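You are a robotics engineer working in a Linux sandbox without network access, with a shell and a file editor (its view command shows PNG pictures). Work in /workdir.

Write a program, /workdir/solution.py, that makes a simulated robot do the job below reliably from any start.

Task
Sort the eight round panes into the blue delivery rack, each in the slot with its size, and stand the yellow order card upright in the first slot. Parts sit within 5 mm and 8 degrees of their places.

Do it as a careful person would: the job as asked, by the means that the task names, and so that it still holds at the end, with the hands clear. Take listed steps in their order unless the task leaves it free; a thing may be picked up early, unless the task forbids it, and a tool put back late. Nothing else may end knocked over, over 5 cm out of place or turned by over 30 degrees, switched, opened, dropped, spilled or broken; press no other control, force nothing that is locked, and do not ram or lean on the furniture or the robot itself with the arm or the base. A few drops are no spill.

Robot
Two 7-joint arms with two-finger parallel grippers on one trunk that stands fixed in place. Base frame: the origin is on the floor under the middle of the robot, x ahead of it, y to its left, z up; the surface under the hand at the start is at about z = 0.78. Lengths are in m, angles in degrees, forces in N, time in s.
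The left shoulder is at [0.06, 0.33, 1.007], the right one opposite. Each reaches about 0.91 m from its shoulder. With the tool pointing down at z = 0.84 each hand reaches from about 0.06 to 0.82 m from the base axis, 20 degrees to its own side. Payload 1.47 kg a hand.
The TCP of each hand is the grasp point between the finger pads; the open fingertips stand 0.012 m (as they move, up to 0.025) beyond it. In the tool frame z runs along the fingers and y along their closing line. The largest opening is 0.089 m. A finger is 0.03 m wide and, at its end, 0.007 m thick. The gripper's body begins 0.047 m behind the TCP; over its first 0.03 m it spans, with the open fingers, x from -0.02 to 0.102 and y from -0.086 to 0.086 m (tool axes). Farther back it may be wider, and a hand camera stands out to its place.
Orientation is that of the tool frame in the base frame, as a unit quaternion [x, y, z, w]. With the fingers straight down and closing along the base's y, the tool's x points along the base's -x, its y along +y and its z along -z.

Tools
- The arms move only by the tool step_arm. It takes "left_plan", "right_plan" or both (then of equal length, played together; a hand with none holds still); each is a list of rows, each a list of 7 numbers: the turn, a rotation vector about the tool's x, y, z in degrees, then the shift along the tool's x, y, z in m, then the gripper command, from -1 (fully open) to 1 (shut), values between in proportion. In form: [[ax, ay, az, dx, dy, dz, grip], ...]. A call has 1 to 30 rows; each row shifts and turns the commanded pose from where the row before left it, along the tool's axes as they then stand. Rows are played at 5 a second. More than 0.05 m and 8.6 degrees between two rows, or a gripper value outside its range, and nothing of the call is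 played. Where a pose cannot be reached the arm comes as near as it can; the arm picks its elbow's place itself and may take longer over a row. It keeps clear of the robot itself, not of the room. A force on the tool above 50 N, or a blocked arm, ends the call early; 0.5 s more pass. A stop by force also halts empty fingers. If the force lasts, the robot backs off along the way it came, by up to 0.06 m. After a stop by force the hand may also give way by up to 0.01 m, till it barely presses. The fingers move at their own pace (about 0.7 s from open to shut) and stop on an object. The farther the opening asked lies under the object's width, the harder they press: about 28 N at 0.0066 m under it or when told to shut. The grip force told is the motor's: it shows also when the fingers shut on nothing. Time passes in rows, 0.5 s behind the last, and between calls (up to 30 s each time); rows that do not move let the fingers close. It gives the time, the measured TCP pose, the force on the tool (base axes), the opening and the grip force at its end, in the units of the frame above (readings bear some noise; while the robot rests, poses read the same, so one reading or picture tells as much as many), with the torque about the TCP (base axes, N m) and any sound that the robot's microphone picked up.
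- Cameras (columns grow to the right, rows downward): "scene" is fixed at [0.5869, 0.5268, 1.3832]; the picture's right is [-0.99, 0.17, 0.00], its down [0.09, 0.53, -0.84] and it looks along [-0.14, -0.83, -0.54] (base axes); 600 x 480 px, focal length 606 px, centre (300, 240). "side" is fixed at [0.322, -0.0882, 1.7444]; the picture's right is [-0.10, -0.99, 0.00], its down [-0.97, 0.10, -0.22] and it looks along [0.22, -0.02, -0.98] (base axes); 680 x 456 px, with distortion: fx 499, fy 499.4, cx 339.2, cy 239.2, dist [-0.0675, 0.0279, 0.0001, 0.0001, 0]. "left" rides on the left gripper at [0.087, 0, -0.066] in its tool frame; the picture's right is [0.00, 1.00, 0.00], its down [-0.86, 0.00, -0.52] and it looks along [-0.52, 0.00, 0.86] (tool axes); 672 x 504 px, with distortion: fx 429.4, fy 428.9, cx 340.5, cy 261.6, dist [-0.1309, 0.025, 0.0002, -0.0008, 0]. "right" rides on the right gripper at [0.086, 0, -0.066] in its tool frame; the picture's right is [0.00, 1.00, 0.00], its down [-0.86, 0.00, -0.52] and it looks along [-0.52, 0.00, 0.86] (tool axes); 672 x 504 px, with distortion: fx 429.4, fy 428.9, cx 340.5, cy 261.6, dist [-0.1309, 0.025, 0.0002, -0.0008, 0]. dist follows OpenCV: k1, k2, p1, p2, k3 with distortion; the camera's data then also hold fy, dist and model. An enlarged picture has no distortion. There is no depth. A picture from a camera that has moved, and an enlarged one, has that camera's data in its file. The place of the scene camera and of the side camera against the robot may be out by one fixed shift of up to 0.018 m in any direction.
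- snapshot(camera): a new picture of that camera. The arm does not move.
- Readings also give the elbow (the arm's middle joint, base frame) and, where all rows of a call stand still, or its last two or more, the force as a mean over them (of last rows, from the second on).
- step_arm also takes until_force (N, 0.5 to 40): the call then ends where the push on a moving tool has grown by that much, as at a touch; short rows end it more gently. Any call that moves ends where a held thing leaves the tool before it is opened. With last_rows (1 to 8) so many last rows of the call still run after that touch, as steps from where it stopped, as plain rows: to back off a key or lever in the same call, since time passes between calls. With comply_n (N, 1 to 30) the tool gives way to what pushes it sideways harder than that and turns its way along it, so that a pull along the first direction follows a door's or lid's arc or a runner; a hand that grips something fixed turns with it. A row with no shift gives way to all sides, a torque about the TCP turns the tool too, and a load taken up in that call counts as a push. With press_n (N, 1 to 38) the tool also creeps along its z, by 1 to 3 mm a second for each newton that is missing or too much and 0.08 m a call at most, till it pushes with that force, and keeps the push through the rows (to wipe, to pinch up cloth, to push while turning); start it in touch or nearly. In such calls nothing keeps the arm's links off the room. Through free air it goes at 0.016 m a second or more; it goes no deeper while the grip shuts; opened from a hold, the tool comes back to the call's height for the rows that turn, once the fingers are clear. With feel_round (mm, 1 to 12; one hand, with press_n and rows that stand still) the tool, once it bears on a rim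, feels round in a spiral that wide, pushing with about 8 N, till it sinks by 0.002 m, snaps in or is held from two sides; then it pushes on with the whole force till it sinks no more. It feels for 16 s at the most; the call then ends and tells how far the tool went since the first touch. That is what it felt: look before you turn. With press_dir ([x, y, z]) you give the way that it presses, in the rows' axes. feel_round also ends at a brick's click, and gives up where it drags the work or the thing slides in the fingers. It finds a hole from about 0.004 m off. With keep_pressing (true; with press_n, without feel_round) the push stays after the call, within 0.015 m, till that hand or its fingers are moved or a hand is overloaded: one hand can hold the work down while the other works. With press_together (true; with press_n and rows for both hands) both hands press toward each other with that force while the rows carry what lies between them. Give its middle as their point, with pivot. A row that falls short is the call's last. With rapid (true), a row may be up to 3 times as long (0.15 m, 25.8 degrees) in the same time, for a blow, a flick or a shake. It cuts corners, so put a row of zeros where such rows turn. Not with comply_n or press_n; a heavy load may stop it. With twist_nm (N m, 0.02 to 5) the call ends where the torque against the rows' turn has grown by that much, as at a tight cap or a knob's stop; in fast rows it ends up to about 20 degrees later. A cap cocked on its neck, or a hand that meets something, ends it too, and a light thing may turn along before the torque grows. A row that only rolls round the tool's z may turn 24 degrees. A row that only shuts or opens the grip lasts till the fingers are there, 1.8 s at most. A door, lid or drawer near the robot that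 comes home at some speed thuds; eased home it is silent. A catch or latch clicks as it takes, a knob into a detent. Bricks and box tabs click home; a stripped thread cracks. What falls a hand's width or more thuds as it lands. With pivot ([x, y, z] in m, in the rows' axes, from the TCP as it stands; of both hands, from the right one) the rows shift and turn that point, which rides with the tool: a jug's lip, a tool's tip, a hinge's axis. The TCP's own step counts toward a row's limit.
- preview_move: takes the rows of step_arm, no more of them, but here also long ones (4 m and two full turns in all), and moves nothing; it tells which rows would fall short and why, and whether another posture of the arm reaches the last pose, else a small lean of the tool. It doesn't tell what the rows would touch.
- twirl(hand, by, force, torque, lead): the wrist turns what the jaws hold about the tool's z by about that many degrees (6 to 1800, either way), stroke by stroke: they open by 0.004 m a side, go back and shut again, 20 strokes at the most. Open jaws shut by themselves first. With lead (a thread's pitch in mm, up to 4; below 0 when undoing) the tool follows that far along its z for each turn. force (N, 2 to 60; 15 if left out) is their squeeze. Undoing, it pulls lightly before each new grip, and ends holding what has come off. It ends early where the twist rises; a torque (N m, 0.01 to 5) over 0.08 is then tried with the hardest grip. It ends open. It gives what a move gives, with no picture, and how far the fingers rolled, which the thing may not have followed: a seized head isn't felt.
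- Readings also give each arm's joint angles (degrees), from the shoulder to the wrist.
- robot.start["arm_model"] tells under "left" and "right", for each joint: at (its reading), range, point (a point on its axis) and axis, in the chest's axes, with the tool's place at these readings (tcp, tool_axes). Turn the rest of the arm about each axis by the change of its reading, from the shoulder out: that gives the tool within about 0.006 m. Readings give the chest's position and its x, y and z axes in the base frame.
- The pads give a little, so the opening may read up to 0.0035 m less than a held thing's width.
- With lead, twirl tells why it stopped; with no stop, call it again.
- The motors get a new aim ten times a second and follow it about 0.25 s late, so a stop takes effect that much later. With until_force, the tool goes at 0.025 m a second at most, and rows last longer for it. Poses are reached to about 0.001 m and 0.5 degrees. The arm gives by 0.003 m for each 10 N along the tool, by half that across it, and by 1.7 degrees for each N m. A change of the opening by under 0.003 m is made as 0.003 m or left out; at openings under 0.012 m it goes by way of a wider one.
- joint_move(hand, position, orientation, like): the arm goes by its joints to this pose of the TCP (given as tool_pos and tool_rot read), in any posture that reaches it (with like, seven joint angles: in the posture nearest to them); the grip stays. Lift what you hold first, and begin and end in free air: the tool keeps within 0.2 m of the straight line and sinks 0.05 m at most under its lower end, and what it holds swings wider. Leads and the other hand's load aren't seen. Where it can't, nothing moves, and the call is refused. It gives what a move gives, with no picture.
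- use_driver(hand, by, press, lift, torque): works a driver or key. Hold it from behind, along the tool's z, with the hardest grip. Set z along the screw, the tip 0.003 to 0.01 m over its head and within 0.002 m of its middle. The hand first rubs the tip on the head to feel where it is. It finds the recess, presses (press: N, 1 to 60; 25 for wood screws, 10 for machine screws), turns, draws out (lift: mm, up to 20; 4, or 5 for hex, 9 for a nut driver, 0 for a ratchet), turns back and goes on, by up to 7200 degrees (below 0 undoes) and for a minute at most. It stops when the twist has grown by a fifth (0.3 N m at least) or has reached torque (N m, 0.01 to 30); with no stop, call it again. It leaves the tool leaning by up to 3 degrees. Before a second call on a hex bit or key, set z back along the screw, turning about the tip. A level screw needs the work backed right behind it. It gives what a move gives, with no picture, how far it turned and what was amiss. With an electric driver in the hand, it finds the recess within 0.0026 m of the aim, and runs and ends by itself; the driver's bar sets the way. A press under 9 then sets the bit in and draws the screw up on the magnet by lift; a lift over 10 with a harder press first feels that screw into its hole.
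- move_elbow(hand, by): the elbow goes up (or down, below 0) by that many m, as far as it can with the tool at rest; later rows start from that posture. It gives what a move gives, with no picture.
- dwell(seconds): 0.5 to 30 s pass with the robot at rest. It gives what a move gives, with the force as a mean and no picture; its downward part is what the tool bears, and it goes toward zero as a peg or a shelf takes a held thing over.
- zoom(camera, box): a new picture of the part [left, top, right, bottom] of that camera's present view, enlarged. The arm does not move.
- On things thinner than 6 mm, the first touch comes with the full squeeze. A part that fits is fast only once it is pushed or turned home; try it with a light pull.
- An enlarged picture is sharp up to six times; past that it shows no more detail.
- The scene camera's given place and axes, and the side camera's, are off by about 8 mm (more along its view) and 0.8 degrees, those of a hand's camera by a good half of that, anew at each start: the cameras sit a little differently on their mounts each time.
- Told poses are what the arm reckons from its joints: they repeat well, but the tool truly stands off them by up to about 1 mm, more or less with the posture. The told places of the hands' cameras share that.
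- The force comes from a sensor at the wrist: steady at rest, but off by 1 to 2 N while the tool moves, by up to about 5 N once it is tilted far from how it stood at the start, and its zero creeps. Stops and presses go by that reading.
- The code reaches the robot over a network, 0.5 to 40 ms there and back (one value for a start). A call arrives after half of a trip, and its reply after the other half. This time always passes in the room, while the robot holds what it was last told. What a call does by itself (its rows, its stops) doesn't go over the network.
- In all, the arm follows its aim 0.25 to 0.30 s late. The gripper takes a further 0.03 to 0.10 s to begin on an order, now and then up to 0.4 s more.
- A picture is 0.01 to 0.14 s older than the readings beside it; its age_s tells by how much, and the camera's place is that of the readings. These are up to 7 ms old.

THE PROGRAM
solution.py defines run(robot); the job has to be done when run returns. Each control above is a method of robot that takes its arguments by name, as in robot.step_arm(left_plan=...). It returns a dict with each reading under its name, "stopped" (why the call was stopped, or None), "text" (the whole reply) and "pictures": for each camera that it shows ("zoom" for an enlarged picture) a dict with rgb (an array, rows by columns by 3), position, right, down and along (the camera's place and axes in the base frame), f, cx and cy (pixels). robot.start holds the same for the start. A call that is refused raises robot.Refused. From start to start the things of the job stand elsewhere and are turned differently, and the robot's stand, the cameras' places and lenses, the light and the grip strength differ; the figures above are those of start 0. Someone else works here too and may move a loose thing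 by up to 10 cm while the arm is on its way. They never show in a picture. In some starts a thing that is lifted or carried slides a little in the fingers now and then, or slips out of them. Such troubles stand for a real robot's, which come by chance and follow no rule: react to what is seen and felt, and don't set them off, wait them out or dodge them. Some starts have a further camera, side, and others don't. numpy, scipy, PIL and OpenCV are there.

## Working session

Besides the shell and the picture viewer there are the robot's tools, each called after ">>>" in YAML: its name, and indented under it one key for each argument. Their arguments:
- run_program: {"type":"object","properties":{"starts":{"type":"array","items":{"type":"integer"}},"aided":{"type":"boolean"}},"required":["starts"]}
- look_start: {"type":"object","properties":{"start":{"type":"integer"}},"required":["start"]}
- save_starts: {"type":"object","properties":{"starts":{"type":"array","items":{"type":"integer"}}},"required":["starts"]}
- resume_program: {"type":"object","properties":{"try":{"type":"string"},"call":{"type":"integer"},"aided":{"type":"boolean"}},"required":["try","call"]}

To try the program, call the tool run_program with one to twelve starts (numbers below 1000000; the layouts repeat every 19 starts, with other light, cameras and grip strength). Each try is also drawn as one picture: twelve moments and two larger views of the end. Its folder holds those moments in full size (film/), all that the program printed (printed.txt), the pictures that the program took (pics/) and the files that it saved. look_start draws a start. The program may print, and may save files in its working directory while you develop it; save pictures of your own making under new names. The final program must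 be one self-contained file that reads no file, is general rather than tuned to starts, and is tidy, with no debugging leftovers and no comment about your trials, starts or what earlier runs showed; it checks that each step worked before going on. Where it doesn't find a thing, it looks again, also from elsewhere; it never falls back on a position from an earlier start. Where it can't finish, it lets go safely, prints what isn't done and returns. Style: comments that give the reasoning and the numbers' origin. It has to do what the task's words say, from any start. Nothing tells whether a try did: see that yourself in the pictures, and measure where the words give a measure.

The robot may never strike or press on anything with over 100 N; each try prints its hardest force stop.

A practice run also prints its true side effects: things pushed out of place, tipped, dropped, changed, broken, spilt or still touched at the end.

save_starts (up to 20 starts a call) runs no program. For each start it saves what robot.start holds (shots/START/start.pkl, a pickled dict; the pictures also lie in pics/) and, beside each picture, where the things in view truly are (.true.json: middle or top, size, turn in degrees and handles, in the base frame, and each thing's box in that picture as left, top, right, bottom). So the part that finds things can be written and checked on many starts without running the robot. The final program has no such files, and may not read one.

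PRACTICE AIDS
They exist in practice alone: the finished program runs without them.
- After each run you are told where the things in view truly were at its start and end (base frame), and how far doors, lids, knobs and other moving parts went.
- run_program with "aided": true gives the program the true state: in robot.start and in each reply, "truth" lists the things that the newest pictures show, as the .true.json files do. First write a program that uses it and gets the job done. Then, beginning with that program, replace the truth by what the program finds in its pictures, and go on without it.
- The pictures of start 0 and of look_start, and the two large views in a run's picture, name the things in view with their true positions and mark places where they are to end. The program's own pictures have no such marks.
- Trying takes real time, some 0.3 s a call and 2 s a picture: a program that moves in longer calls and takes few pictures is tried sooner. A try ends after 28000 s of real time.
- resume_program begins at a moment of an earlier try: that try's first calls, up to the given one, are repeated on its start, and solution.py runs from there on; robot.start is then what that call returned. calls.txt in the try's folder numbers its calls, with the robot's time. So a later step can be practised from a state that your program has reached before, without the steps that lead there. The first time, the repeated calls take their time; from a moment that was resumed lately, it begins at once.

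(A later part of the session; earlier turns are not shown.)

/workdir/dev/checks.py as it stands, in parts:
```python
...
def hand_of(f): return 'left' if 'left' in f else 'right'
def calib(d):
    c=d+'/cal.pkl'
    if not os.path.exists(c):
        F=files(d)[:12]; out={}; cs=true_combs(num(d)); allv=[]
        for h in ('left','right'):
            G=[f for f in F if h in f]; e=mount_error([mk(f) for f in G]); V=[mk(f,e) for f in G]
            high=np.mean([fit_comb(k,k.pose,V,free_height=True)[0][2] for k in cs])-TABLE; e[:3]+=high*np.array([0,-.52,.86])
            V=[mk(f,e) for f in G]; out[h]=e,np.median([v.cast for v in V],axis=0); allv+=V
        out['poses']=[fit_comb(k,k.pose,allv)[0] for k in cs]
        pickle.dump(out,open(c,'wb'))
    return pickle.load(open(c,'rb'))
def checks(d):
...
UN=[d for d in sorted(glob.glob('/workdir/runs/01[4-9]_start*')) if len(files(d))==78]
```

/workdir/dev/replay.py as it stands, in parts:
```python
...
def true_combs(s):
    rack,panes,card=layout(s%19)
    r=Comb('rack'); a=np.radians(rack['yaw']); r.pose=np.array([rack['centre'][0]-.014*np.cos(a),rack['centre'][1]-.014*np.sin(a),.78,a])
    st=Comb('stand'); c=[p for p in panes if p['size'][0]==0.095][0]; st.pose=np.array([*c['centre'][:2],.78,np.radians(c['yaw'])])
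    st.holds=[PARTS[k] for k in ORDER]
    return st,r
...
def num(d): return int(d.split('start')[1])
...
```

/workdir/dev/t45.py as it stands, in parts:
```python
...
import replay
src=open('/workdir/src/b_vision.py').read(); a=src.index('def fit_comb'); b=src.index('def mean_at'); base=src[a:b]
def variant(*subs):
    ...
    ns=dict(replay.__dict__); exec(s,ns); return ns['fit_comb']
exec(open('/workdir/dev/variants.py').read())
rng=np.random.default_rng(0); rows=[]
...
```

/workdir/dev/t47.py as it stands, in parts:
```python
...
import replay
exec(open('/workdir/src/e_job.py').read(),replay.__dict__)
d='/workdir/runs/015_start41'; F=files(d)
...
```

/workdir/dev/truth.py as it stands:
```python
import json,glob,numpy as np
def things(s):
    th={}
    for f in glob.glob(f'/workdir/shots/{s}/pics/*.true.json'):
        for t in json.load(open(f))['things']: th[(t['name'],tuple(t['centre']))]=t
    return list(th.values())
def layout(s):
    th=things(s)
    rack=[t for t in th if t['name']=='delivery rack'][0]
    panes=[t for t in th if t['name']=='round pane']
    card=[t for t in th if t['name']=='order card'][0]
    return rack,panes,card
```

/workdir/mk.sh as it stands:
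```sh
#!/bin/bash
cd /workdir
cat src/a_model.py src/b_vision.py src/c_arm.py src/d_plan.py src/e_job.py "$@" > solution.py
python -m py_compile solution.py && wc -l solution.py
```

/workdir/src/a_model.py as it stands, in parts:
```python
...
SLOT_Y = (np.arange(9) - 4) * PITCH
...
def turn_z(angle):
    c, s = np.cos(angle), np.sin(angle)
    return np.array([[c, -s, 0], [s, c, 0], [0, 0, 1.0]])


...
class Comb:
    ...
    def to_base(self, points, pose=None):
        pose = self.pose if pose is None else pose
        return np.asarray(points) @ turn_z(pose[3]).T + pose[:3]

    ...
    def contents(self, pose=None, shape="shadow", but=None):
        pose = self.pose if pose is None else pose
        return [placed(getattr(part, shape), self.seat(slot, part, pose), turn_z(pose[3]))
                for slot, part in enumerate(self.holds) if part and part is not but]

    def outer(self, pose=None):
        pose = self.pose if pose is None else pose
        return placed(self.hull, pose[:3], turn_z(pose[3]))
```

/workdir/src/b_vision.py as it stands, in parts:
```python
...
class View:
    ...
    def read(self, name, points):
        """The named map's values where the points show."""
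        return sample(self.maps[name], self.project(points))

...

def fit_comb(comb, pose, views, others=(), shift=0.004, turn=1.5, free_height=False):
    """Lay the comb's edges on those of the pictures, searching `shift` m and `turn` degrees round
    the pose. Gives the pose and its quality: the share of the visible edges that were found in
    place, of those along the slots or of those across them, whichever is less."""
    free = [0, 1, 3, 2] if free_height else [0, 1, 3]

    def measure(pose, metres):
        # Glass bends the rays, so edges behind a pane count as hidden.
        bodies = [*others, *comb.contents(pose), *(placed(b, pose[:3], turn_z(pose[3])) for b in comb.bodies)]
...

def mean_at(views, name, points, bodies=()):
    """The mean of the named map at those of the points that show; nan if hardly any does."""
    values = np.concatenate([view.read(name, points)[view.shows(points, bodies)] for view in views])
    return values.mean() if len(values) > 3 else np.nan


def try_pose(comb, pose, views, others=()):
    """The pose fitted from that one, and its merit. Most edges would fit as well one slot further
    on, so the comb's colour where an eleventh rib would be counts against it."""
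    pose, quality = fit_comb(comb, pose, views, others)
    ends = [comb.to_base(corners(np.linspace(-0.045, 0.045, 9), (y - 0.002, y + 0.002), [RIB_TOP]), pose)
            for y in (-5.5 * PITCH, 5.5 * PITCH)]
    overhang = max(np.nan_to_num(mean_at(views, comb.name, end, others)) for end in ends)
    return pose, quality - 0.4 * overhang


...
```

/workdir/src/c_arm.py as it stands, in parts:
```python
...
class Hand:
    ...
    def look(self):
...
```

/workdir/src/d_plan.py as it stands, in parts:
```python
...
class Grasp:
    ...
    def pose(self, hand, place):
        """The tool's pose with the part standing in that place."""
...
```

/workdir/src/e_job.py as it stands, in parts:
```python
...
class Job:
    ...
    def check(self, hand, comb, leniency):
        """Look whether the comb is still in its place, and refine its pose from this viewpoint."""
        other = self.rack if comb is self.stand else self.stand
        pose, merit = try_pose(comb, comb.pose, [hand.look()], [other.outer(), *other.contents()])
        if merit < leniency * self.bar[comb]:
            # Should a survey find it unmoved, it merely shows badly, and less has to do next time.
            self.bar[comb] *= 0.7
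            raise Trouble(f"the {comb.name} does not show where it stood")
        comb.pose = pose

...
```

```bash
cd /workdir; cat > dev/t50.py <<'E'
from checks import *
import replay
src=open('/workdir/src/b_vision.py').read(); a=src.index('def fit_comb'); b=src.index('def mean_at'); base=src[a:b]
def variant(*subs):
    s=base
    for x,y in subs: assert x in s,x; s=s.replace(x,y)
    ns=dict(replay.__dict__); exec(s,ns); return ns['fit_comb']
exec(open('/workdir/dev/variants.py').read())
rng=np.random.default_rng(0); rows=[]
for d in UN[int(sys.argv[1])::2]:
    T=dict(zip(('stand','rack'),true_combs(num(d))))
    for part,k,comb,other,v in checks(d):
        slot=comb.holds.index(part) if part in comb.holds else part.slot; t=T[comb.name]; res=[]; mid=[0,SLOT_Y[slot],0]
        starts=[np.append(comb.to_base([*rng.uniform(-.0045,.0045,2)*(1,.3)[k],0]),comb.pose[3]+np.radians(rng.uniform(-.3,.3))) for _ in range(2)]
        for name,f in VAR.items():
            res.append([(lambda p,q:[*(turn_z(p[3]).T@(comb.to_base(mid,p)-t.to_base(mid))*1000),q])(*f(comb,s,[v],[other.outer(),*other.contents()])) for s in starts])
        rows.append((d,slot,k,comb.name,hand_of(v.file),np.array(res)))
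pickle.dump((list(VAR),rows),open(f'/workdir/v/t50_{sys.argv[1]}.pkl','wb'))
E
cat > dev/t51.py <<'E'
import pickle,numpy as np
np.set_printoptions(precision=2,suppress=True,linewidth=200)
rows=[]
for k in (0,1):
    names,r=pickle.load(open(f'/workdir/v/t50_{k}.pkl','rb')); rows+=r
for comb in ('stand','rack'):
  for k in (0,1):
    A=np.array([r[5] for r in rows if r[3]==comb and r[2]==k]); print(comb,k,len(A))
    for i,n in enumerate(names):
        B=A[:,i].reshape(-1,4); print('   %-8s rms'%n,np.sqrt((B[:,:3]**2).mean(0)),'mean',B[:,:3].mean(0),'max',abs(B[:,:3]).max(0),'below bar %.3f min %.2f med %.2f'%((B[:,3]<(.3,.18)[k]).mean(),B[:,3].min(),np.median(B[:,3])))
E
cat > dev/variants.py <<'E'
W=('shift=0.004, turn=1.5','shift=0.007, turn=1.5'); FH=('free_height=False','free_height=True')
VAR={'now':variant(),'wide':variant(W),'wide+h':variant(W,FH),
 'wide3':variant(W,('while shift > 0.0015:','while shift > 0.001:'),('shift, turn = shift / 3, turn / 3','shift, turn = shift / 2.5, turn / 2.5')),
}
E
(python dev/t50.py 0 & python dev/t50.py 1; wait); python dev/t51.py
```

```text
stand 0 117
   now      rms [1.51 0.82 0.  ] mean [-0.24 -0.2   0.  ] max [9.19 7.09 0.  ] below bar 0.060 min 0.12 med 0.64
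   wide     rms [1.11 0.57 0.  ] mean [-0.18 -0.2   0.  ] max [5.57 1.72 0.  ] below bar 0.004 min 0.29 med 0.64
   wide+h   rms [1.14 0.57 0.92] mean [-0.15 -0.26  0.19] max [5.58 1.66 2.9 ] below bar 0.004 min 0.29 med 0.66
   wide3    rms [1.1  0.57 0.  ] mean [-0.19 -0.2   0.  ] max [5.59 1.72 0.  ] below bar 0.004 min 0.29 med 0.64
stand 1 117
   now      rms [0.89 0.59 0.  ] mean [-0.15 -0.15  0.  ] max [2.21 1.56 0.  ] below bar 0.000 min 0.25 med 0.54
   wide     rms [0.89 0.59 0.  ] mean [-0.15 -0.14  0.  ] max [2.21 1.57 0.  ] below bar 0.000 min 0.25 med 0.54
   wide+h   rms [0.93 0.54 0.87] mean [-0.09 -0.21  0.34] max [2.39 1.43 2.43] below bar 0.000 min 0.33 med 0.57
   wide3    rms [0.88 0.59 0.  ] mean [-0.14 -0.15  0.  ] max [2.2  1.55 0.  ] below bar 0.000 min 0.26 med 0.54
rack 0 117
   now      rms [1.25 0.67 0.  ] mean [ 0.27 -0.09  0.  ] max [9.34 3.32 0.  ] below bar 0.030 min 0.05 med 0.60
   wide     rms [1.07 0.62 0.  ] mean [ 0.19 -0.08  0.  ] max [9.88 1.62 0.  ] below bar 0.000 min 0.32 med 0.61
   wide+h   rms [1.12 0.56 1.04] mean [0.27 0.07 0.73] max [9.9  1.64 2.82] below bar 0.000 min 0.33 med 0.63
   wide3    rms [1.06 0.62 0.  ] mean [ 0.22 -0.09  0.  ] max [9.94 1.62 0.  ] below bar 0.000 min 0.33 med 0.62
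rack 1 117
   now      rms [0.8  0.55 0.  ] mean [ 0.1  -0.15  0.  ] max [3.55 1.37 0.  ] below bar 0.000 min 0.28 med 0.57
   wide     rms [0.93 0.55 0.  ] mean [ 0.18 -0.15  0.  ] max [4.71 1.37 0.  ] below bar 0.000 min 0.26 med 0.57
   wide+h   rms [1.   0.46 1.05] mean [0.27 0.1  0.79] max [4.78 1.14 2.1 ] below bar 0.000 min 0.28 med 0.63
   wide3    rms [0.91 0.55 0.  ] mean [ 0.18 -0.15  0.  ] max [4.71 1.36 0.  ] below bar 0.000 min 0.25 med 0.58
```

```bash
cd /workdir; cat > dev/variants.py <<'E'
f=variant()
best=lambda *S:(lambda *a:max((f(*a,shift=s) for s in S),key=lambda r:r[1]))
VAR={'now':f,'4,7':best(.004,.007),'2,4,7':best(.002,.004,.007),'3,5,7':best(.003,.005,.007)}
E
(python dev/t50.py 0 & python dev/t50.py 1; wait); python dev/t51.py
```

```text
stand 0 117
   now      rms [1.51 0.82 0.  ] mean [-0.24 -0.2   0.  ] max [9.19 7.09 0.  ] below bar 0.060 min 0.12 med 0.64
   wide     rms [1.11 0.57 0.  ] mean [-0.18 -0.2   0.  ] max [5.57 1.72 0.  ] below bar 0.004 min 0.29 med 0.64
   wide+h   rms [1.14 0.57 0.92] mean [-0.15 -0.26  0.19] max [5.58 1.66 2.9 ] below bar 0.004 min 0.29 med 0.66
   wide3    rms [1.1  0.57 0.  ] mean [-0.19 -0.2   0.  ] max [5.59 1.72 0.  ] below bar 0.004 min 0.29 med 0.64
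stand 1 117
   now      rms [0.89 0.59 0.  ] mean [-0.15 -0.15  0.  ] max [2.21 1.56 0.  ] below bar 0.000 min 0.25 med 0.54
   wide     rms [0.89 0.59 0.  ] mean [-0.15 -0.14  0.  ] max [2.21 1.57 0.  ] below bar 0.000 min 0.25 med 0.54
   wide+h   rms [0.93 0.54 0.87] mean [-0.09 -0.21  0.34] max [2.39 1.43 2.43] below bar 0.000 min 0.33 med 0.57
   wide3    rms [0.88 0.59 0.  ] mean [-0.14 -0.15  0.  ] max [2.2  1.55 0.  ] below bar 0.000 min 0.26 med 0.54
rack 0 117
   now      rms [1.25 0.67 0.  ] mean [ 0.27 -0.09  0.  ] max [9.34 3.32 0.  ] below bar 0.030 min 0.05 med 0.60
   wide     rms [1.07 0.62 0.  ] mean [ 0.19 -0.08  0.  ] max [9.88 1.62 0.  ] below bar 0.000 min 0.32 med 0.61
   wide+h   rms [1.12 0.56 1.04] mean [0.27 0.07 0.73] max [9.9  1.64 2.82] below bar 0.000 min 0.33 med 0.63
   wide3    rms [1.06 0.62 0.  ] mean [ 0.22 -0.09  0.  ] max [9.94 1.62 0.  ] below bar 0.000 min 0.33 med 0.62
rack 1 117
   now      rms [0.8  0.55 0.  ] mean [ 0.1  -0.15  0.  ] max [3.55 1.37 0.  ] below bar 0.000 min 0.28 med 0.57
   wide     rms [0.93 0.55 0.  ] mean [ 0.18 -0.15  0.  ] max [4.71 1.37 0.  ] below bar 0.000 min 0.26 med 0.57
   wide+h   rms [1.   0.46 1.05] mean [0.27 0.1  0.79] max [4.78 1.14 2.1 ] below bar 0.000 min 0.28 med 0.63
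   wide3    rms [0.91 0.55 0.  ] mean [ 0.18 -0.15  0.  ] max [4.71 1.36 0.  ] below bar 0.000 min 0.25 med 0.58Traceback (most recent call last):
  File "/workdir/dev/t50.py", line 16, in <module>
    res.append([(lambda p,q:[*(turn_z(p[3]).T@(comb.to_base(mid,p)-t.to_base(mid))*1000),q])(*f(comb,s,[v],[other.outer(),*other.contents()])) for s in starts])
                                                                                              ~^^^^^^^^^^^^^^^^^^^^^^^^^^^^^^^^^^^^^^^^^^^^^^
  File "<string>", line 2, in <lambda>
  File "<string>", line 2, in <genexpr>
TypeError: <lambda>.<locals>.<lambda>() got an unexpected keyword argument 'shift'
Traceback (most recent call last):
  File "/workdir/dev/t50.py", line 16, in <module>
    res.append([(lambda p,q:[*(turn_z(p[3]).T@(comb.to_base(mid,p)-t.to_base(mid))*1000),q])(*f(comb,s,[v],[other.outer(),*other.contents()])) for s in starts])
                                                                                              ~^^^^^^^^^^^^^^^^^^^^^^^^^^^^^^^^^^^^^^^^^^^^^^
  File "<string>", line 2, in <lambda>
  File "<string>", line 2, in <genexpr>
TypeError: <lambda>.<locals>.<lambda>() got an unexpected keyword argument 'shift'
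```

```bash
cd /workdir; cat > dev/variants.py <<'E'
F0=variant()
best=lambda *S:(lambda *a:max((F0(*a,shift=s) for s in S),key=lambda r:r[1]))
VAR={'now':F0,'4,7':best(.004,.007),'2,4,7':best(.002,.004,.007),'3,5,7':best(.003,.005,.007)}
E
rm v/t50_*; (python dev/t50.py 0 & python dev/t50.py 1; wait); python dev/t51.py
```

```text
stand 0 117
   now      rms [1.51 0.82 0.  ] mean [-0.24 -0.2   0.  ] max [9.19 7.09 0.  ] below bar 0.060 min 0.12 med 0.64
   4,7      rms [1.03 0.57 0.  ] mean [-0.14 -0.2   0.  ] max [3.27 1.72 0.  ] below bar 0.000 min 0.37 med 0.65
   2,4,7    rms [1.03 0.57 0.  ] mean [-0.14 -0.19  0.  ] max [3.27 1.72 0.  ] below bar 0.000 min 0.37 med 0.65
   3,5,7    rms [1.02 0.57 0.  ] mean [-0.14 -0.2   0.  ] max [3.26 1.72 0.  ] below bar 0.000 min 0.37 med 0.65
stand 1 117
   now      rms [0.89 0.59 0.  ] mean [-0.15 -0.15  0.  ] max [2.21 1.56 0.  ] below bar 0.000 min 0.25 med 0.54
   4,7      rms [0.89 0.6  0.  ] mean [-0.15 -0.15  0.  ] max [2.21 1.57 0.  ] below bar 0.000 min 0.26 med 0.55
   2,4,7    rms [0.89 0.6  0.  ] mean [-0.15 -0.15  0.  ] max [2.21 1.57 0.  ] below bar 0.000 min 0.27 med 0.55
   3,5,7    rms [0.89 0.59 0.  ] mean [-0.15 -0.15  0.  ] max [2.21 1.57 0.  ] below bar 0.000 min 0.26 med 0.55
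rack 0 117
   now      rms [1.25 0.67 0.  ] mean [ 0.27 -0.09  0.  ] max [9.34 3.32 0.  ] below bar 0.030 min 0.05 med 0.60
   4,7      rms [0.85 0.62 0.  ] mean [ 0.25 -0.08  0.  ] max [4.43 1.62 0.  ] below bar 0.000 min 0.32 med 0.62
   2,4,7    rms [0.85 0.62 0.  ] mean [ 0.25 -0.08  0.  ] max [4.43 1.62 0.  ] below bar 0.000 min 0.32 med 0.62
   3,5,7    rms [0.8  0.62 0.  ] mean [ 0.27 -0.08  0.  ] max [2.19 1.62 0.  ] below bar 0.000 min 0.44 med 0.63
rack 1 117
   now      rms [0.8  0.55 0.  ] mean [ 0.1  -0.15  0.  ] max [3.55 1.37 0.  ] below bar 0.000 min 0.28 med 0.57
   4,7      rms [0.75 0.55 0.  ] mean [ 0.04 -0.15  0.  ] max [2.33 1.37 0.  ] below bar 0.000 min 0.30 med 0.58
   2,4,7    rms [0.75 0.55 0.  ] mean [ 0.05 -0.15  0.  ] max [2.33 1.37 0.  ] below bar 0.000 min 0.30 med 0.58
   3,5,7    rms [0.75 0.55 0.  ] mean [ 0.11 -0.15  0.  ] max [2.34 1.36 0.  ] below bar 0.000 min 0.30 med 0.58
```

```bash
cd /workdir; python - <<'E'
def sub(f,a,b):
    s=open(f).read(); assert s.count(a)==1,(f,a,s.count(a)); open(f,'w').write(s.replace(a,b))
sub('src/b_vision.py','def try_pose(comb, pose, views, others=()):','def try_pose(comb, pose, views, others=(), shift=0.004):')
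sub('src/b_vision.py','pose, quality = fit_comb(comb, pose, views, others)','pose, quality = fit_comb(comb, pose, views, others, shift)')
sub('src/e_job.py','''        pose, merit = try_pose(comb, comb.pose, [hand.look()], [other.outer(), *other.contents()])
''','''        views, others = [hand.look()], [other.outer(), *other.contents()]
        # The two hands may disagree by 5 mm, but a wide search alone can settle on a wrong edge.
        pose, merit = max((try_pose(comb, comb.pose, views, others, shift) for shift in (0.003, 0.005, 0.007)),
                          key=lambda fit: fit[1])
''')
E
cat > dev/t52.py <<'E'
# a comb believed 1-10 cm from where it is: how often does the check let that pass?
from checks import *
rng=np.random.default_rng(1); n=0; bad={'now':[], 'new':[]}
for d in UN[int(sys.argv[1])::2]:
    for part,k,comb,other,v in checks(d):
        if k: continue
        for _ in range(3):
            a=rng.uniform(0,6.3); r=rng.uniform(.01,.1); dx=r*np.array([np.cos(a),np.sin(a),0]); s=np.append(comb.to_base(dx),comb.pose[3]+np.radians(rng.normal()*2)); n+=1
            O=[other.outer(),*other.contents()]
            for name,S in (('now',[.004]),('new',[.003,.005,.007])):
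                p,m=max((try_pose(comb,s,[v],O,x) for x in S),key=lambda f:f[1]); e=turn_z(p[3]).T@(p-comb.pose)[:3]*1000
                if m>.3 and np.linalg.norm(e)>4: bad[name].append((comb.name,round(e[0]),round(e[1]),round(float(m),2)))
print(n,{k:len(v) for k,v in bad.items()},bad['new'])
E
(python dev/t52.py 0 & python dev/t52.py 1; wait)
```

```text
324 {'now': 9, 'new': 23} [('rack', 0, 31, 0.37), ('rack', 0, -31, 0.52), ('stand', 0, 31, 0.31), ('stand', 0, -30, 0.57), ('rack', 38, 0, 0.51), ('rack', -16, 0, 0.32), ('rack', 0, -62, 0.33), ('stand', -1, 5, 0.35), ('rack', 1, 21, 0.31), ('rack', 39, 0, 0.48), ('stand', -14, -9, 0.31), ('stand', 12, -31, 0.33), ('rack', -4, -32, 0.37), ('rack', 21, -1, 0.31), ('rack', -41, -1, 0.4), ('rack', 1, -25, 0.32), ('stand', 2, 18, 0.33), ('rack', 0, -31, 0.52), ('rack', 0, 31, 0.38), ('stand', 13, 0, 0.32), ('rack', 40, 0, 0.6), ('rack', 38, 0, 0.59), ('stand', 0, -63, 0.33)]
378 {'now': 13, 'new': 34} [('stand', 1, 32, 0.32), ('rack', -1, 31, 0.36), ('rack', -1, -32, 0.43), ('rack', -33, -32, 0.34), ('stand', 0, 32, 0.43), ('stand', 1, 32, 0.31), ('stand', 2, -30, 0.59), ('rack', 38, 1, 0.43), ('rack', -15, 0, 0.33), ('rack', 24, -2, 0.31), ('rack', -42, -2, 0.37), ('rack', -15, -2, 0.33), ('rack', 104, -26, 0.34), ('rack', 1, -32, 0.44), ('rack', 1, 30, 0.32), ('rack', -6, -33, 0.43), ('rack', 27, 0, 0.33), ('stand', 0, -22, 0.33), ('stand', 0, 31, 0.32), ('rack', 38, -31, 0.36), ('stand', 0, -18, 0.33), ('rack', 18, 0, 0.33), ('rack', 7, 0, 0.32), ('stand', 1, -44, 0.34), ('stand', 8, 31, 0.34), ('stand', -6, 0, 0.33), ('rack', -12, -31, 0.35), ('stand', 3, -23, 0.33), ('stand', 0, -62, 0.4), ('rack', -13, -31, 0.31), ('stand', -14, 0, 0.32), ('stand', 0, 62, 0.38), ('rack', 39, -31, 0.38), ('stand', 0, -31, 0.38)]
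```

```bash
cd /workdir; ./mk.sh; awk 'length>120{print FILENAME": "FNR": "length}' solution.py; python - <<'E'
import ast,re
s=open('/workdir/solution.py').read(); t=ast.parse(s)
names={n.name for n in ast.walk(t) if isinstance(n,(ast.FunctionDef,ast.ClassDef))}|{n.id for n in ast.walk(t) if isinstance(n,ast.Name) and isinstance(n.ctx,ast.Store)}|{n.attr for n in ast.walk(t) if isinstance(n,ast.Attribute) and isinstance(n.ctx,ast.Store)}|{a.arg for n in ast.walk(t) if isinstance(n,ast.arguments) for a in n.args}
print('used once:',[n for n in names if len(re.findall(r'\b'+n+r'\b',s))<2])
print(re.findall(r'.*\b(?:[Ss]tart \d|trial|tried|earlier|debug|TODO).*',s))
E
sed -n '1,32p;118,140p;268,330p' src/e_job.py
```

```text
1131 solution.py
used once: ['run']
[]

# ---------------------------------------------------------------------------------------------
# The job
# ---------------------------------------------------------------------------------------------
PARK = (0.24, 0.6, 1.2)  # beside the trunk, off the work and out of the other arm's way
# Viewpoints of the right hand (y of the aim, yaw, lean, tip); the left hand's are their mirror
# images. They differ in all three angles, which is what brings out the error of the mount.
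TOUR = [(-0.18, 140, 10, 0), (-0.05, 90, 30, 0), (-0.15, 30, 25, 12), (-0.05, -40, 20, 0),
        (0.05, -85, 8, -12), (0.0, -125, 0, 10)]
MIDDLE = (0.53, 0.0)  # of what both arms reach: where to look while the combs are not yet found
# Where a tour aims (ahead, outward): first at the middle of the work, then, to look again, nearer
# and wider, and farther ahead.
AIMS = [(0.0, 0.0), (-0.06, 0.1), (0.06, -0.05)]
# Offsets (along the slot, across it) to try when a part meets the comb's top. The V centres a
# pane along its slot; the card has only 1 mm of play between two flat-topped end stops.
PANE_OFFSETS = np.array([(0, 0), (0, 1), (0, -1), (0, 2), (0, -2)]) / 1000
CARD_OFFSETS = np.array([(0, 0), (1.3, 0), (-1.3, 0), (2.6, 0), (-2.6, 0), (0, 1), (0, -1),
                         (3.9, 0), (-3.9, 0), (5.2, 0), (-5.2, 0)]) / 1000
# A part scores about 0.55 where it stands, and up to 0.2 in an empty slot beside it. One that is
# still missing at a second and third look is let off with less.
PRESENT = (0.3, 0.27, 0.24)
IN_PLACE = 0.3     # merit of a fit to one picture: about 0.6 on the comb and 0.15 beside it
MAX_SLIDE = 0.009  # a third of the depth of the grip
MAX_ATTEMPTS = 10  # for each part; a move counts one, a move that ends in trouble two
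MAX_SURVEYS = 16   # an untroubled job takes two


class Job:
    def __init__(self, robot):
        self.hands = [Hand(robot, "left"), Hand(robot, "right")]
        self.combs = self.stand, self.rack = Comb("stand"), Comb("rack")
        self.calibrated = False

    def read_slots(self, views, least):
        """Give each part the slot that shows it best, all told. Gives the parts that show in none."""
        holder = self.holder()
        parts = [part for part in PARTS if not (holder and part is holder.held.part)]
        places = list(itertools.product(self.combs, range(9)))
        # What is known from before or by touch counts a little, so that only clear sight overrules it.
        scores = np.array([[part_score(comb, slot, part, views) + 0.1 * (comb.holds[slot] is part)
                            for comb, slot in places] for part in parts])
        for comb in self.combs:
            comb.holds = [None] * 9
        for i, k in zip(*linear_sum_assignment(np.maximum(scores, least), maximize=True)):
            if scores[i, k] > least:
                comb, slot = places[k]
                comb.holds[slot] = parts[i]
        return {part for part in parts if not self.where(part)}

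    def survey(self):
        """Find the combs and what stands in them, looking again from elsewhere for what is missing.
        False if the combs are not to be found."""
        missing = None
        for aim, least in zip(AIMS, PRESENT):
            inner_first = sorted(self.hands, key=lambda hand: abs(hand.pose[1]))
            raise Trouble(f"no slot is within reach for {part.name}")
        self.put(hand, way)

    def next_part(self):
        """Largest first, as on the leaflet: then no taller pane stands by in the stand, and one
        side is always free in the rack. A part once begun is seen through."""
        if self.holder():
            return self.holder().held.part
        waiting = [part for part in PARTS[::-1] if self.where(part) and not self.is_home(part)
                   and self.attempts[part] < MAX_ATTEMPTS and part not in self.stuck]
        if self.begun not in waiting:
            self.begun = waiting[0] if waiting else None
        return self.begun

    def deliver(self, part):
        """One move for this part's sake. It ends with its writing to the front if it possibly can."""
        if hand := self.holder():
            self.attempts[part] += 1
            self.unload(hand)
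        elif plan := self.plan_home(part, False) or self.plan_home(part, True) or self.plan_room(part):
            self.attempts[part] += 1
            self.stuck.clear()
            self.pick(plan.hand, plan.grasp, plan.way_out)
            self.put(plan.hand, plan.way_in)
        else:
            print(f"There is no safe way for {part.name} as things stand.")
            self.stuck.add(part)

    def work(self):
        """A survey comes first, after each trouble, and last, as the check that nothing is left to do."""
        for hand in self.hands:
            hand.release()
        for _ in range(MAX_SURVEYS):
            part = None
            try:
                if not self.survey():
                    return print("Giving up: the stand and the rack were not both found.")
                if not self.next_part():
                    return
                while part := self.next_part():
                    self.deliver(part)
            except Trouble as trouble:
                print(f"Looking again: {trouble}.")
                if part:
                    self.attempts[part] += 1
                for hand in self.hands:
                    hand.withdraw()
        print("Giving up: the troubles don't end.")


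def run(robot):
    job = Job(robot)
    try:
        job.work()
    except (Trouble, robot.Refused) as trouble:
        print(f"Giving up: {trouble}.")
    for hand in job.hands:
        steps = [Hand.withdraw, job.unload, job.park] if hand.held else [Hand.withdraw, job.park]
        for step in steps:
            try:
                step(hand)
            except (Trouble, robot.Refused) as trouble:
                print(f"While clearing the work: {trouble}.")
```

>>> run_program:
  starts: [50,51,53,54,55,56,57,58,59,60]

```text
start 50: the program ran to its end; ended at 1803 s after 1088 calls; force stops 0; side effects: pr slip is still touched; picture: runs/016_start50/film.png
truly, at the start (base frame, m): delivery rack middle [0.571, -0.055, 0.809], turned -160.0 degrees; round pane middle [0.425, 0.234, 0.854], turned -90.0 degrees; round pane middle [0.456, 0.234, 0.837], turned -90.0 degrees; round pane middle [0.487, 0.234, 0.866], turned -90.0 degrees; round pane middle [0.518, 0.233, 0.849], turned -90.0 degrees; round pane middle [0.549, 0.233, 0.878], turned -90.0 degrees; round pane middle [0.58, 0.233, 0.843], turned -90.0 degrees; round pane middle [0.611, 0.233, 0.872], turned -90.0 degrees; round pane middle [0.642, 0.233, 0.86], turned -90.0 degrees; order card middle [0.394, 0.234, 0.842], turned -90.0 degrees; pane stand middle [0.518, 0.233, 0.809], turned -90.0 degrees
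truly, at the end (base frame, m): delivery rack middle [0.571, -0.055, 0.809], turned -160.0 degrees; round pane middle [0.584, -0.051, 0.854], turned -160.0 degrees; round pane middle [0.552, 0.037, 0.837], turned -160.0 degrees; round pane middle [0.605, -0.109, 0.866], turned -160.0 degrees; round pane middle [0.574, -0.022, 0.849], turned -160.0 degrees; round pane middle [0.627, -0.167, 0.878], turned -160.0 degrees; round pane middle [0.563, 0.007, 0.843], turned -160.0 degrees; round pane middle [0.616, -0.138, 0.872], turned -160.0 degrees; round pane middle [0.595, -0.08, 0.86], turned -160.0 degrees; order card middle [0.237, 0.601, 1.174], turned -18.0 degrees
Looking again: the order card would not go into its slot.
Looking again: the order card would not go into its slot.
Looking again: the order card would not go into its slot.
Looking again: the order card would not go into its slot.
Looking again: the order card would not go into its slot.
Looking again: the order card would not go into its slot.
Looking again: the order card would not go into its slot.
Looking again: the order card would not go into its slot.
Looking again: the order card would not go into its slot.
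Looking again: the order card would not go into its slot.
Looking again: the order card would not go into its slot.
Looking again: the order card would not go into its slot.
The stand has been moved.
Looking again: the order card would not go into its slot.
Looking again: the order card would not go into its slot.
Looking again: the order card would not go into its slot.
Looking again: the order card would not go into its slot.
Giving up: the troubles don't end.
While clearing the work: the order card would not go into its slot.
Not done: the order card is in no slot.

start 51: the program ran to its end; ended at 426 s after 237 calls; force stops 0; side effects: none; picture: runs/016_start51/film.png
truly, at the start (base frame, m): delivery rack middle [0.571, -0.038, 0.809], turned -2.0 degrees; round pane middle [0.516, 0.256, 0.854], turned -102.0 degrees; round pane middle [0.546, 0.25, 0.837], turned -102.0 degrees; round pane middle [0.577, 0.244, 0.866], turned -102.0 degrees; round pane middle [0.607, 0.237, 0.849], turned -102.0 degrees; round pane middle [0.637, 0.231, 0.878], turned -102.0 degrees; round pane middle [0.668, 0.225, 0.843], turned -102.0 degrees; round pane middle [0.698, 0.219, 0.872], turned -102.0 degrees; round pane middle [0.728, 0.213, 0.86], turned -102.0 degrees; order card middle [0.485, 0.262, 0.842], turned -102.0 degrees; pane stand middle [0.607, 0.237, 0.809], turned -102.0 degrees
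truly, at the end (base frame, m): delivery rack middle [0.571, -0.038, 0.809], turned -2.0 degrees; round pane middle [0.557, -0.038, 0.854], turned -2.0 degrees; round pane middle [0.554, -0.131, 0.837], turned -2.0 degrees; round pane middle [0.56, 0.024, 0.866], turned -3.0 degrees; round pane middle [0.556, -0.069, 0.849], turned -2.0 degrees; round pane middle [0.563, 0.086, 0.878], turned -2.0 degrees; round pane middle [0.555, -0.1, 0.843], turned -2.0 degrees; round pane middle [0.561, 0.055, 0.872], turned -2.0 degrees; round pane middle [0.559, -0.007, 0.86], turned -2.0 degrees; order card middle [0.553, -0.162, 0.842], turned -3.0 degrees
The eight panes and the order card stand in their slots.

start 53: the program ran to its end; ended at 453 s after 246 calls; force stops 0; side effects: none; picture: runs/016_start53/film.png
truly, at the start (base frame, m): delivery rack middle [0.432, -0.177, 0.809], turned 33.0 degrees; round pane middle [0.344, 0.167, 0.854], turned -104.0 degrees; round pane middle [0.374, 0.159, 0.837], turned -104.0 degrees; round pane middle [0.404, 0.152, 0.866], turned -104.0 degrees; round pane middle [0.434, 0.144, 0.849], turned -104.0 degrees; round pane middle [0.464, 0.137, 0.878], turned -104.0 degrees; round pane middle [0.494, 0.129, 0.843], turned -104.0 degrees; round pane middle [0.524, 0.121, 0.872], turned -104.0 degrees; round pane middle [0.555, 0.114, 0.86], turned -104.0 degrees; order card middle [0.314, 0.175, 0.842], turned -104.0 degrees; pane stand middle [0.434, 0.144, 0.809], turned -104.0 degrees
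truly, at the end (base frame, m): delivery rack middle [0.432, -0.177, 0.809], turned 33.0 degrees; round pane middle [0.42, -0.184, 0.854], turned 33.0 degrees; round pane middle [0.471, -0.263, 0.837], turned 33.0 degrees; round pane middle [0.387, -0.133, 0.866], turned 33.0 degrees; round pane middle [0.438, -0.211, 0.849], turned 33.0 degrees; round pane middle [0.353, -0.08, 0.878], turned 33.0 degrees; round pane middle [0.455, -0.237, 0.843], turned 33.0 degrees; round pane middle [0.37, -0.106, 0.872], turned 33.0 degrees; round pane middle [0.404, -0.158, 0.86], turned 33.0 degrees; order card middle [0.489, -0.287, 0.842], turned 33.0 degrees
The 135 mm pane slid 20 mm in the fingers: taking a new grip.
The eight panes and the order card stand in their slots.

start 54: the program ran to its end; ended at 464 s after 260 calls; force stops 0; side effects: none; picture: runs/016_start54/film.png
truly, at the start (base frame, m): delivery rack middle [0.547, -0.237, 0.809], turned -76.0 degrees; round pane middle [0.471, 0.05, 0.854], turned -71.0 degrees; round pane middle [0.501, 0.06, 0.837], turned -71.0 degrees; round pane middle [0.53, 0.07, 0.866], turned -71.0 degrees; round pane middle [0.559, 0.081, 0.849], turned -71.0 degrees; round pane middle [0.588, 0.091, 0.878], turned -71.0 degrees; round pane middle [0.618, 0.101, 0.843], turned -71.0 degrees; round pane middle [0.647, 0.111, 0.872], turned -71.0 degrees; round pane middle [0.676, 0.122, 0.86], turned -71.0 degrees; order card middle [0.442, 0.04, 0.842], turned -71.0 degrees; pane stand middle [0.559, 0.081, 0.809], turned -71.0 degrees
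truly, at the end (base frame, m): delivery rack middle [0.547, -0.237, 0.809], turned -76.0 degrees; round pane middle [0.544, -0.223, 0.854], turned -76.0 degrees; round pane middle [0.454, -0.246, 0.837], turned -75.0 degrees; round pane middle [0.604, -0.208, 0.866], turned -76.0 degrees; round pane middle [0.514, -0.231, 0.849], turned -76.0 degrees; round pane middle [0.664, -0.192, 0.878], turned -76.0 degrees; round pane middle [0.484, -0.239, 0.843], turned -75.0 degrees; round pane middle [0.634, -0.2, 0.872], turned -76.0 degrees; round pane middle [0.574, -0.215, 0.86], turned -75.0 degrees; order card middle [0.424, -0.254, 0.842], turned -76.0 degrees
The 75 mm pane slid 15 mm in the fingers: taking a new grip.
The order card slid 16 mm in the fingers: taking a new grip.
The eight panes and the order card stand in their slots.

start 55: the program ran to its end; ended at 431 s after 245 calls; force stops 0; side effects: none; picture: runs/016_start55/film.png
truly, at the start (base frame, m): delivery rack middle [0.514, -0.193, 0.809], turned -78.0 degrees; round pane middle [0.441, 0.025, 0.854], turned -68.0 degrees; round pane middle [0.469, 0.037, 0.837], turned -68.0 degrees; round pane middle [0.498, 0.048, 0.866], turned -68.0 degrees; round pane middle [0.527, 0.06, 0.849], turned -68.0 degrees; round pane middle [0.556, 0.071, 0.878], turned -68.0 degrees; round pane middle [0.584, 0.083, 0.843], turned -68.0 degrees; round pane middle [0.613, 0.095, 0.872], turned -68.0 degrees; round pane middle [0.642, 0.106, 0.86], turned -68.0 degrees; order card middle [0.412, 0.013, 0.842], turned -68.0 degrees; pane stand middle [0.527, 0.06, 0.809], turned -68.0 degrees
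truly, at the end (base frame, m): delivery rack middle [0.514, -0.193, 0.809], turned -78.0 degrees; round pane middle [0.511, -0.18, 0.854], turned -78.0 degrees; round pane middle [0.42, -0.199, 0.837], turned -78.0 degrees; round pane middle [0.572, -0.167, 0.866], turned -78.0 degrees; round pane middle [0.481, -0.186, 0.849], turned -78.0 degrees; round pane middle [0.633, -0.154, 0.878], turned -78.0 degrees; round pane middle [0.451, -0.193, 0.843], turned -78.0 degrees; round pane middle [0.603, -0.16, 0.872], turned -78.0 degrees; round pane middle [0.542, -0.173, 0.86], turned -78.0 degrees; order card middle [0.39, -0.206, 0.842], turned -78.0 degrees
The eight panes and the order card stand in their slots.

start 56: the program ran to its end; ended at 463 s after 246 calls; force stops 0; side effects: none; picture: runs/016_start56/film.png
truly, at the start (base frame, m): delivery rack middle [0.513, -0.245, 0.809], turned 134.0 degrees; round pane middle [0.439, 0.079, 0.854], turned -108.0 degrees; round pane middle [0.468, 0.07, 0.837], turned -108.0 degrees; round pane middle [0.498, 0.06, 0.866], turned -108.0 degrees; round pane middle [0.527, 0.051, 0.849], turned -108.0 degrees; round pane middle [0.557, 0.041, 0.878], turned -108.0 degrees; round pane middle [0.586, 0.031, 0.843], turned -108.0 degrees; round pane middle [0.615, 0.022, 0.872], turned -108.0 degrees; round pane middle [0.645, 0.012, 0.86], turned -108.0 degrees; order card middle [0.409, 0.089, 0.842], turned -108.0 degrees; pane stand middle [0.527, 0.051, 0.809], turned -108.0 degrees
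truly, at the end (base frame, m): delivery rack middle [0.513, -0.245, 0.809], turned 134.0 degrees; round pane middle [0.522, -0.255, 0.854], turned 134.0 degrees; round pane middle [0.59, -0.19, 0.837], turned 134.0 degrees; round pane middle [0.477, -0.298, 0.866], turned 134.0 degrees; round pane middle [0.545, -0.233, 0.849], turned 134.0 degrees; round pane middle [0.433, -0.341, 0.878], turned 134.0 degrees; round pane middle [0.567, -0.212, 0.843], turned 134.0 degrees; round pane middle [0.455, -0.319, 0.872], turned 134.0 degrees; round pane middle [0.5, -0.276, 0.86], turned 134.0 degrees; order card middle [0.612, -0.168, 0.842], turned 134.0 degrees
The eight panes and the order card stand in their slots.

start 57: the program ran to its end; ended at 457 s after 242 calls; force stops 0; side effects: none; picture: runs/016_start57/film.png
truly, at the start (base frame, m): delivery rack middle [0.576, -0.243, 0.809], turned 150.0 degrees; round pane middle [0.47, 0.064, 0.854], turned -100.0 degrees; round pane middle [0.5, 0.059, 0.837], turned -100.0 degrees; round pane middle [0.531, 0.053, 0.866], turned -100.0 degrees; round pane middle [0.561, 0.048, 0.849], turned -100.0 degrees; round pane middle [0.592, 0.043, 0.878], turned -100.0 degrees; round pane middle [0.622, 0.038, 0.843], turned -100.0 degrees; round pane middle [0.653, 0.033, 0.872], turned -100.0 degrees; round pane middle [0.684, 0.027, 0.86], turned -100.0 degrees; order card middle [0.439, 0.069, 0.842], turned -100.0 degrees; pane stand middle [0.561, 0.048, 0.809], turned -100.0 degrees
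truly, at the end (base frame, m): delivery rack middle [0.576, -0.243, 0.809], turned 150.0 degrees; round pane middle [0.589, -0.25, 0.854], turned 150.0 degrees; round pane middle [0.635, -0.169, 0.837], turned 150.0 degrees; round pane middle [0.558, -0.304, 0.866], turned 150.0 degrees; round pane middle [0.604, -0.223, 0.849], turned 150.0 degrees; round pane middle [0.527, -0.358, 0.878], turned 150.0 degrees; round pane middle [0.619, -0.197, 0.843], turned 150.0 degrees; round pane middle [0.542, -0.331, 0.872], turned 150.0 degrees; round pane middle [0.573, -0.277, 0.86], turned 150.0 degrees; order card middle [0.65, -0.142, 0.842], turned 150.0 degrees
The eight panes and the order card stand in their slots.

start 58: the program ran to its end; ended at 460 s after 245 calls; force stops 0; side effects: none; picture: runs/016_start58/film.png
truly, at the start (base frame, m): delivery rack middle [0.519, -0.102, 0.809], turned 110.0 degrees; round pane middle [0.409, 0.152, 0.854], turned -99.0 degrees; round pane middle [0.44, 0.147, 0.837], turned -99.0 degrees; round pane middle [0.47, 0.142, 0.866], turned -99.0 degrees; round pane middle [0.501, 0.137, 0.849], turned -99.0 degrees; round pane middle [0.532, 0.132, 0.878], turned -99.0 degrees; round pane middle [0.562, 0.127, 0.843], turned -99.0 degrees; round pane middle [0.593, 0.122, 0.872], turned -99.0 degrees; round pane middle [0.624, 0.117, 0.86], turned -99.0 degrees; order card middle [0.379, 0.156, 0.842], turned -99.0 degrees; pane stand middle [0.501, 0.137, 0.809], turned -99.0 degrees
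truly, at the end (base frame, m): delivery rack middle [0.519, -0.102, 0.809], turned 110.0 degrees; round pane middle [0.524, -0.115, 0.854], turned 110.0 degrees; round pane middle [0.611, -0.083, 0.837], turned 110.0 degrees; round pane middle [0.465, -0.137, 0.866], turned 110.0 degrees; round pane middle [0.553, -0.105, 0.849], turned 110.0 degrees; round pane middle [0.407, -0.159, 0.878], turned 110.0 degrees; round pane middle [0.582, -0.094, 0.843], turned 110.0 degrees; round pane middle [0.436, -0.147, 0.872], turned 110.0 degrees; round pane middle [0.494, -0.126, 0.86], turned 110.0 degrees; order card middle [0.64, -0.073, 0.842], turned 110.0 degrees
The eight panes and the order card stand in their slots.

start 59: the program ran to its end; ended at 462 s after 242 calls; force stops 0; side effects: none; picture: runs/016_start59/film.png
truly, at the start (base frame, m): delivery rack middle [0.526, -0.091, 0.809], turned 83.0 degrees; round pane middle [0.409, 0.211, 0.854], turned -91.0 degrees; round pane middle [0.44, 0.21, 0.837], turned -91.0 degrees; round pane middle [0.471, 0.209, 0.866], turned -91.0 degrees; round pane middle [0.502, 0.208, 0.849], turned -91.0 degrees; round pane middle [0.533, 0.208, 0.878], turned -91.0 degrees; round pane middle [0.564, 0.207, 0.843], turned -91.0 degrees; round pane middle [0.595, 0.206, 0.872], turned -91.0 degrees; round pane middle [0.626, 0.205, 0.86], turned -91.0 degrees; order card middle [0.378, 0.211, 0.842], turned -91.0 degrees; pane stand middle [0.502, 0.208, 0.809], turned -91.0 degrees
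truly, at the end (base frame, m): delivery rack middle [0.526, -0.091, 0.809], turned 83.0 degrees; round pane middle [0.524, -0.105, 0.854], turned 83.0 degrees; round pane middle [0.617, -0.115, 0.837], turned 83.0 degrees; round pane middle [0.463, -0.097, 0.866], turned 84.0 degrees; round pane middle [0.555, -0.108, 0.849], turned 83.0 degrees; round pane middle [0.401, -0.09, 0.878], turned 83.0 degrees; round pane middle [0.586, -0.112, 0.843], turned 83.0 degrees; round pane middle [0.432, -0.093, 0.872], turned 84.0 degrees; round pane middle [0.494, -0.101, 0.86], turned 84.0 degrees; order card middle [0.647, -0.12, 0.842], turned 84.0 degrees
The eight panes and the order card stand in their slots.

start 60: the program ran to its end; ended at 444 s after 254 calls; force stops 0; side effects: none; picture: runs/016_start60/film.png
truly, at the start (base frame, m): delivery rack middle [0.574, -0.169, 0.809], turned -10.0 degrees; round pane middle [0.435, 0.134, 0.854], turned -91.0 degrees; round pane middle [0.466, 0.133, 0.837], turned -91.0 degrees; round pane middle [0.497, 0.132, 0.866], turned -91.0 degrees; round pane middle [0.528, 0.132, 0.849], turned -91.0 degrees; round pane middle [0.559, 0.131, 0.878], turned -91.0 degrees; round pane middle [0.59, 0.131, 0.843], turned -91.0 degrees; round pane middle [0.621, 0.13, 0.872], turned -91.0 degrees; round pane middle [0.652, 0.129, 0.86], turned -91.0 degrees; order card middle [0.404, 0.134, 0.842], turned -91.0 degrees; pane stand middle [0.528, 0.132, 0.809], turned -91.0 degrees; leaflet middle [0.833, -0.048, 0.913], turned -94.0 degrees; curled sandpaper middle [0.721, -0.382, 0.801], its own corners [[0.758, -0.407, 0.83], [0.683, -0.36, 0.83], [0.692, -0.344, 0.81], [0.767, -0.39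, 0.809]], 36% lying open
truly, at the end (base frame, m): delivery rack middle [0.574, -0.169, 0.809], turned -10.0 degrees; round pane middle [0.56, -0.167, 0.854], turned -10.0 degrees; round pane middle [0.543, -0.259, 0.837], turned -10.0 degrees; round pane middle [0.571, -0.106, 0.866], turned -10.0 degrees; round pane middle [0.554, -0.198, 0.849], turned -10.0 degrees; round pane middle [0.582, -0.045, 0.878], turned -10.0 degrees; round pane middle [0.549, -0.228, 0.843], turned -10.0 degrees; round pane middle [0.576, -0.075, 0.872], turned -10.0 degrees; round pane middle [0.565, -0.137, 0.86], turned -10.0 degrees; order card middle [0.538, -0.289, 0.842], turned -10.0 degrees
The order card slid 17 mm in the fingers: taking a new grip.
The order card slid 17 mm in the fingers: taking a new grip.
The eight panes and the order card stand in their slots.
```

```bash
cd /workdir; python - <<'E'
import glob,os,cv2,numpy as np
d='runs/016_start50'
L=[l.split() for l in open(d+'/calls.txt')]
sn=[int(l[0]) for l in L if l[3]=='snapshot']
f=[x for x in sorted(glob.glob(d+'/pics/*.png'),key=lambda f:int(os.path.basename(f).split('_')[0])) if '/000_' not in x]
print(len(sn),len(f)); m=dict(zip(sn,f))
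print(' '.join(f"{l[0]}:{l[3][:2]}" for l in L[175:290]))
print([(k,os.path.basename(m[k])) for k in sn[58:70]])
ims=[cv2.imread(x) for x in f[60:66]]
cv2.imwrite('v/a.png',cv2.resize(np.vstack([np.hstack(ims[:3]),np.hstack(ims[3:])]),None,fx=.8,fy=.8,interpolation=cv2.INTER_AREA))
E
```

```text
278 278
176:jo 177:st 178:sn 179:st 180:sn 181:st 182:st 183:st 184:sn 185:st 186:sn 187:st 188:st 189:sn 190:st 191:sn 192:st 193:st 194:st 195:st 196:st 197:jo 198:st 199:sn 200:st 201:sn 202:st 203:st 204:st 205:sn 206:st 207:sn 208:st 209:st 210:sn 211:st 212:sn 213:st 214:st 215:st 216:st 217:st 218:st 219:st 220:st 221:st 222:st 223:st 224:st 225:st 226:st 227:st 228:st 229:st 230:st 231:st 232:st 233:st 234:st 235:st 236:st 237:sn 238:st 239:sn 240:st 241:sn 242:st 243:sn 244:st 245:sn 246:st 247:sn 248:st 249:jo 250:jo 251:sn 252:jo 253:sn 254:jo 255:sn 256:jo 257:sn 258:jo 259:sn 260:jo 261:sn 262:jo 263:st 264:st 265:sn 266:st 267:sn 268:st 269:st 270:st 271:st 272:st 273:st 274:st 275:st 276:st 277:st 278:st 279:st 280:st 281:st 282:st 283:st 284:st 285:st 286:st 287:st 288:st 289:st 290:st
[(189, '222_left.png'), (191, '225_left.png'), (199, '233_left.png'), (201, '235_left.png'), (205, '240_left.png'), (207, '242_left.png'), (210, '245_left.png'), (212, '247_left.png'), (237, '274_left.png'), (239, '276_left.png'), (241, '278_left.png'), (243, '280_left.png')]
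```

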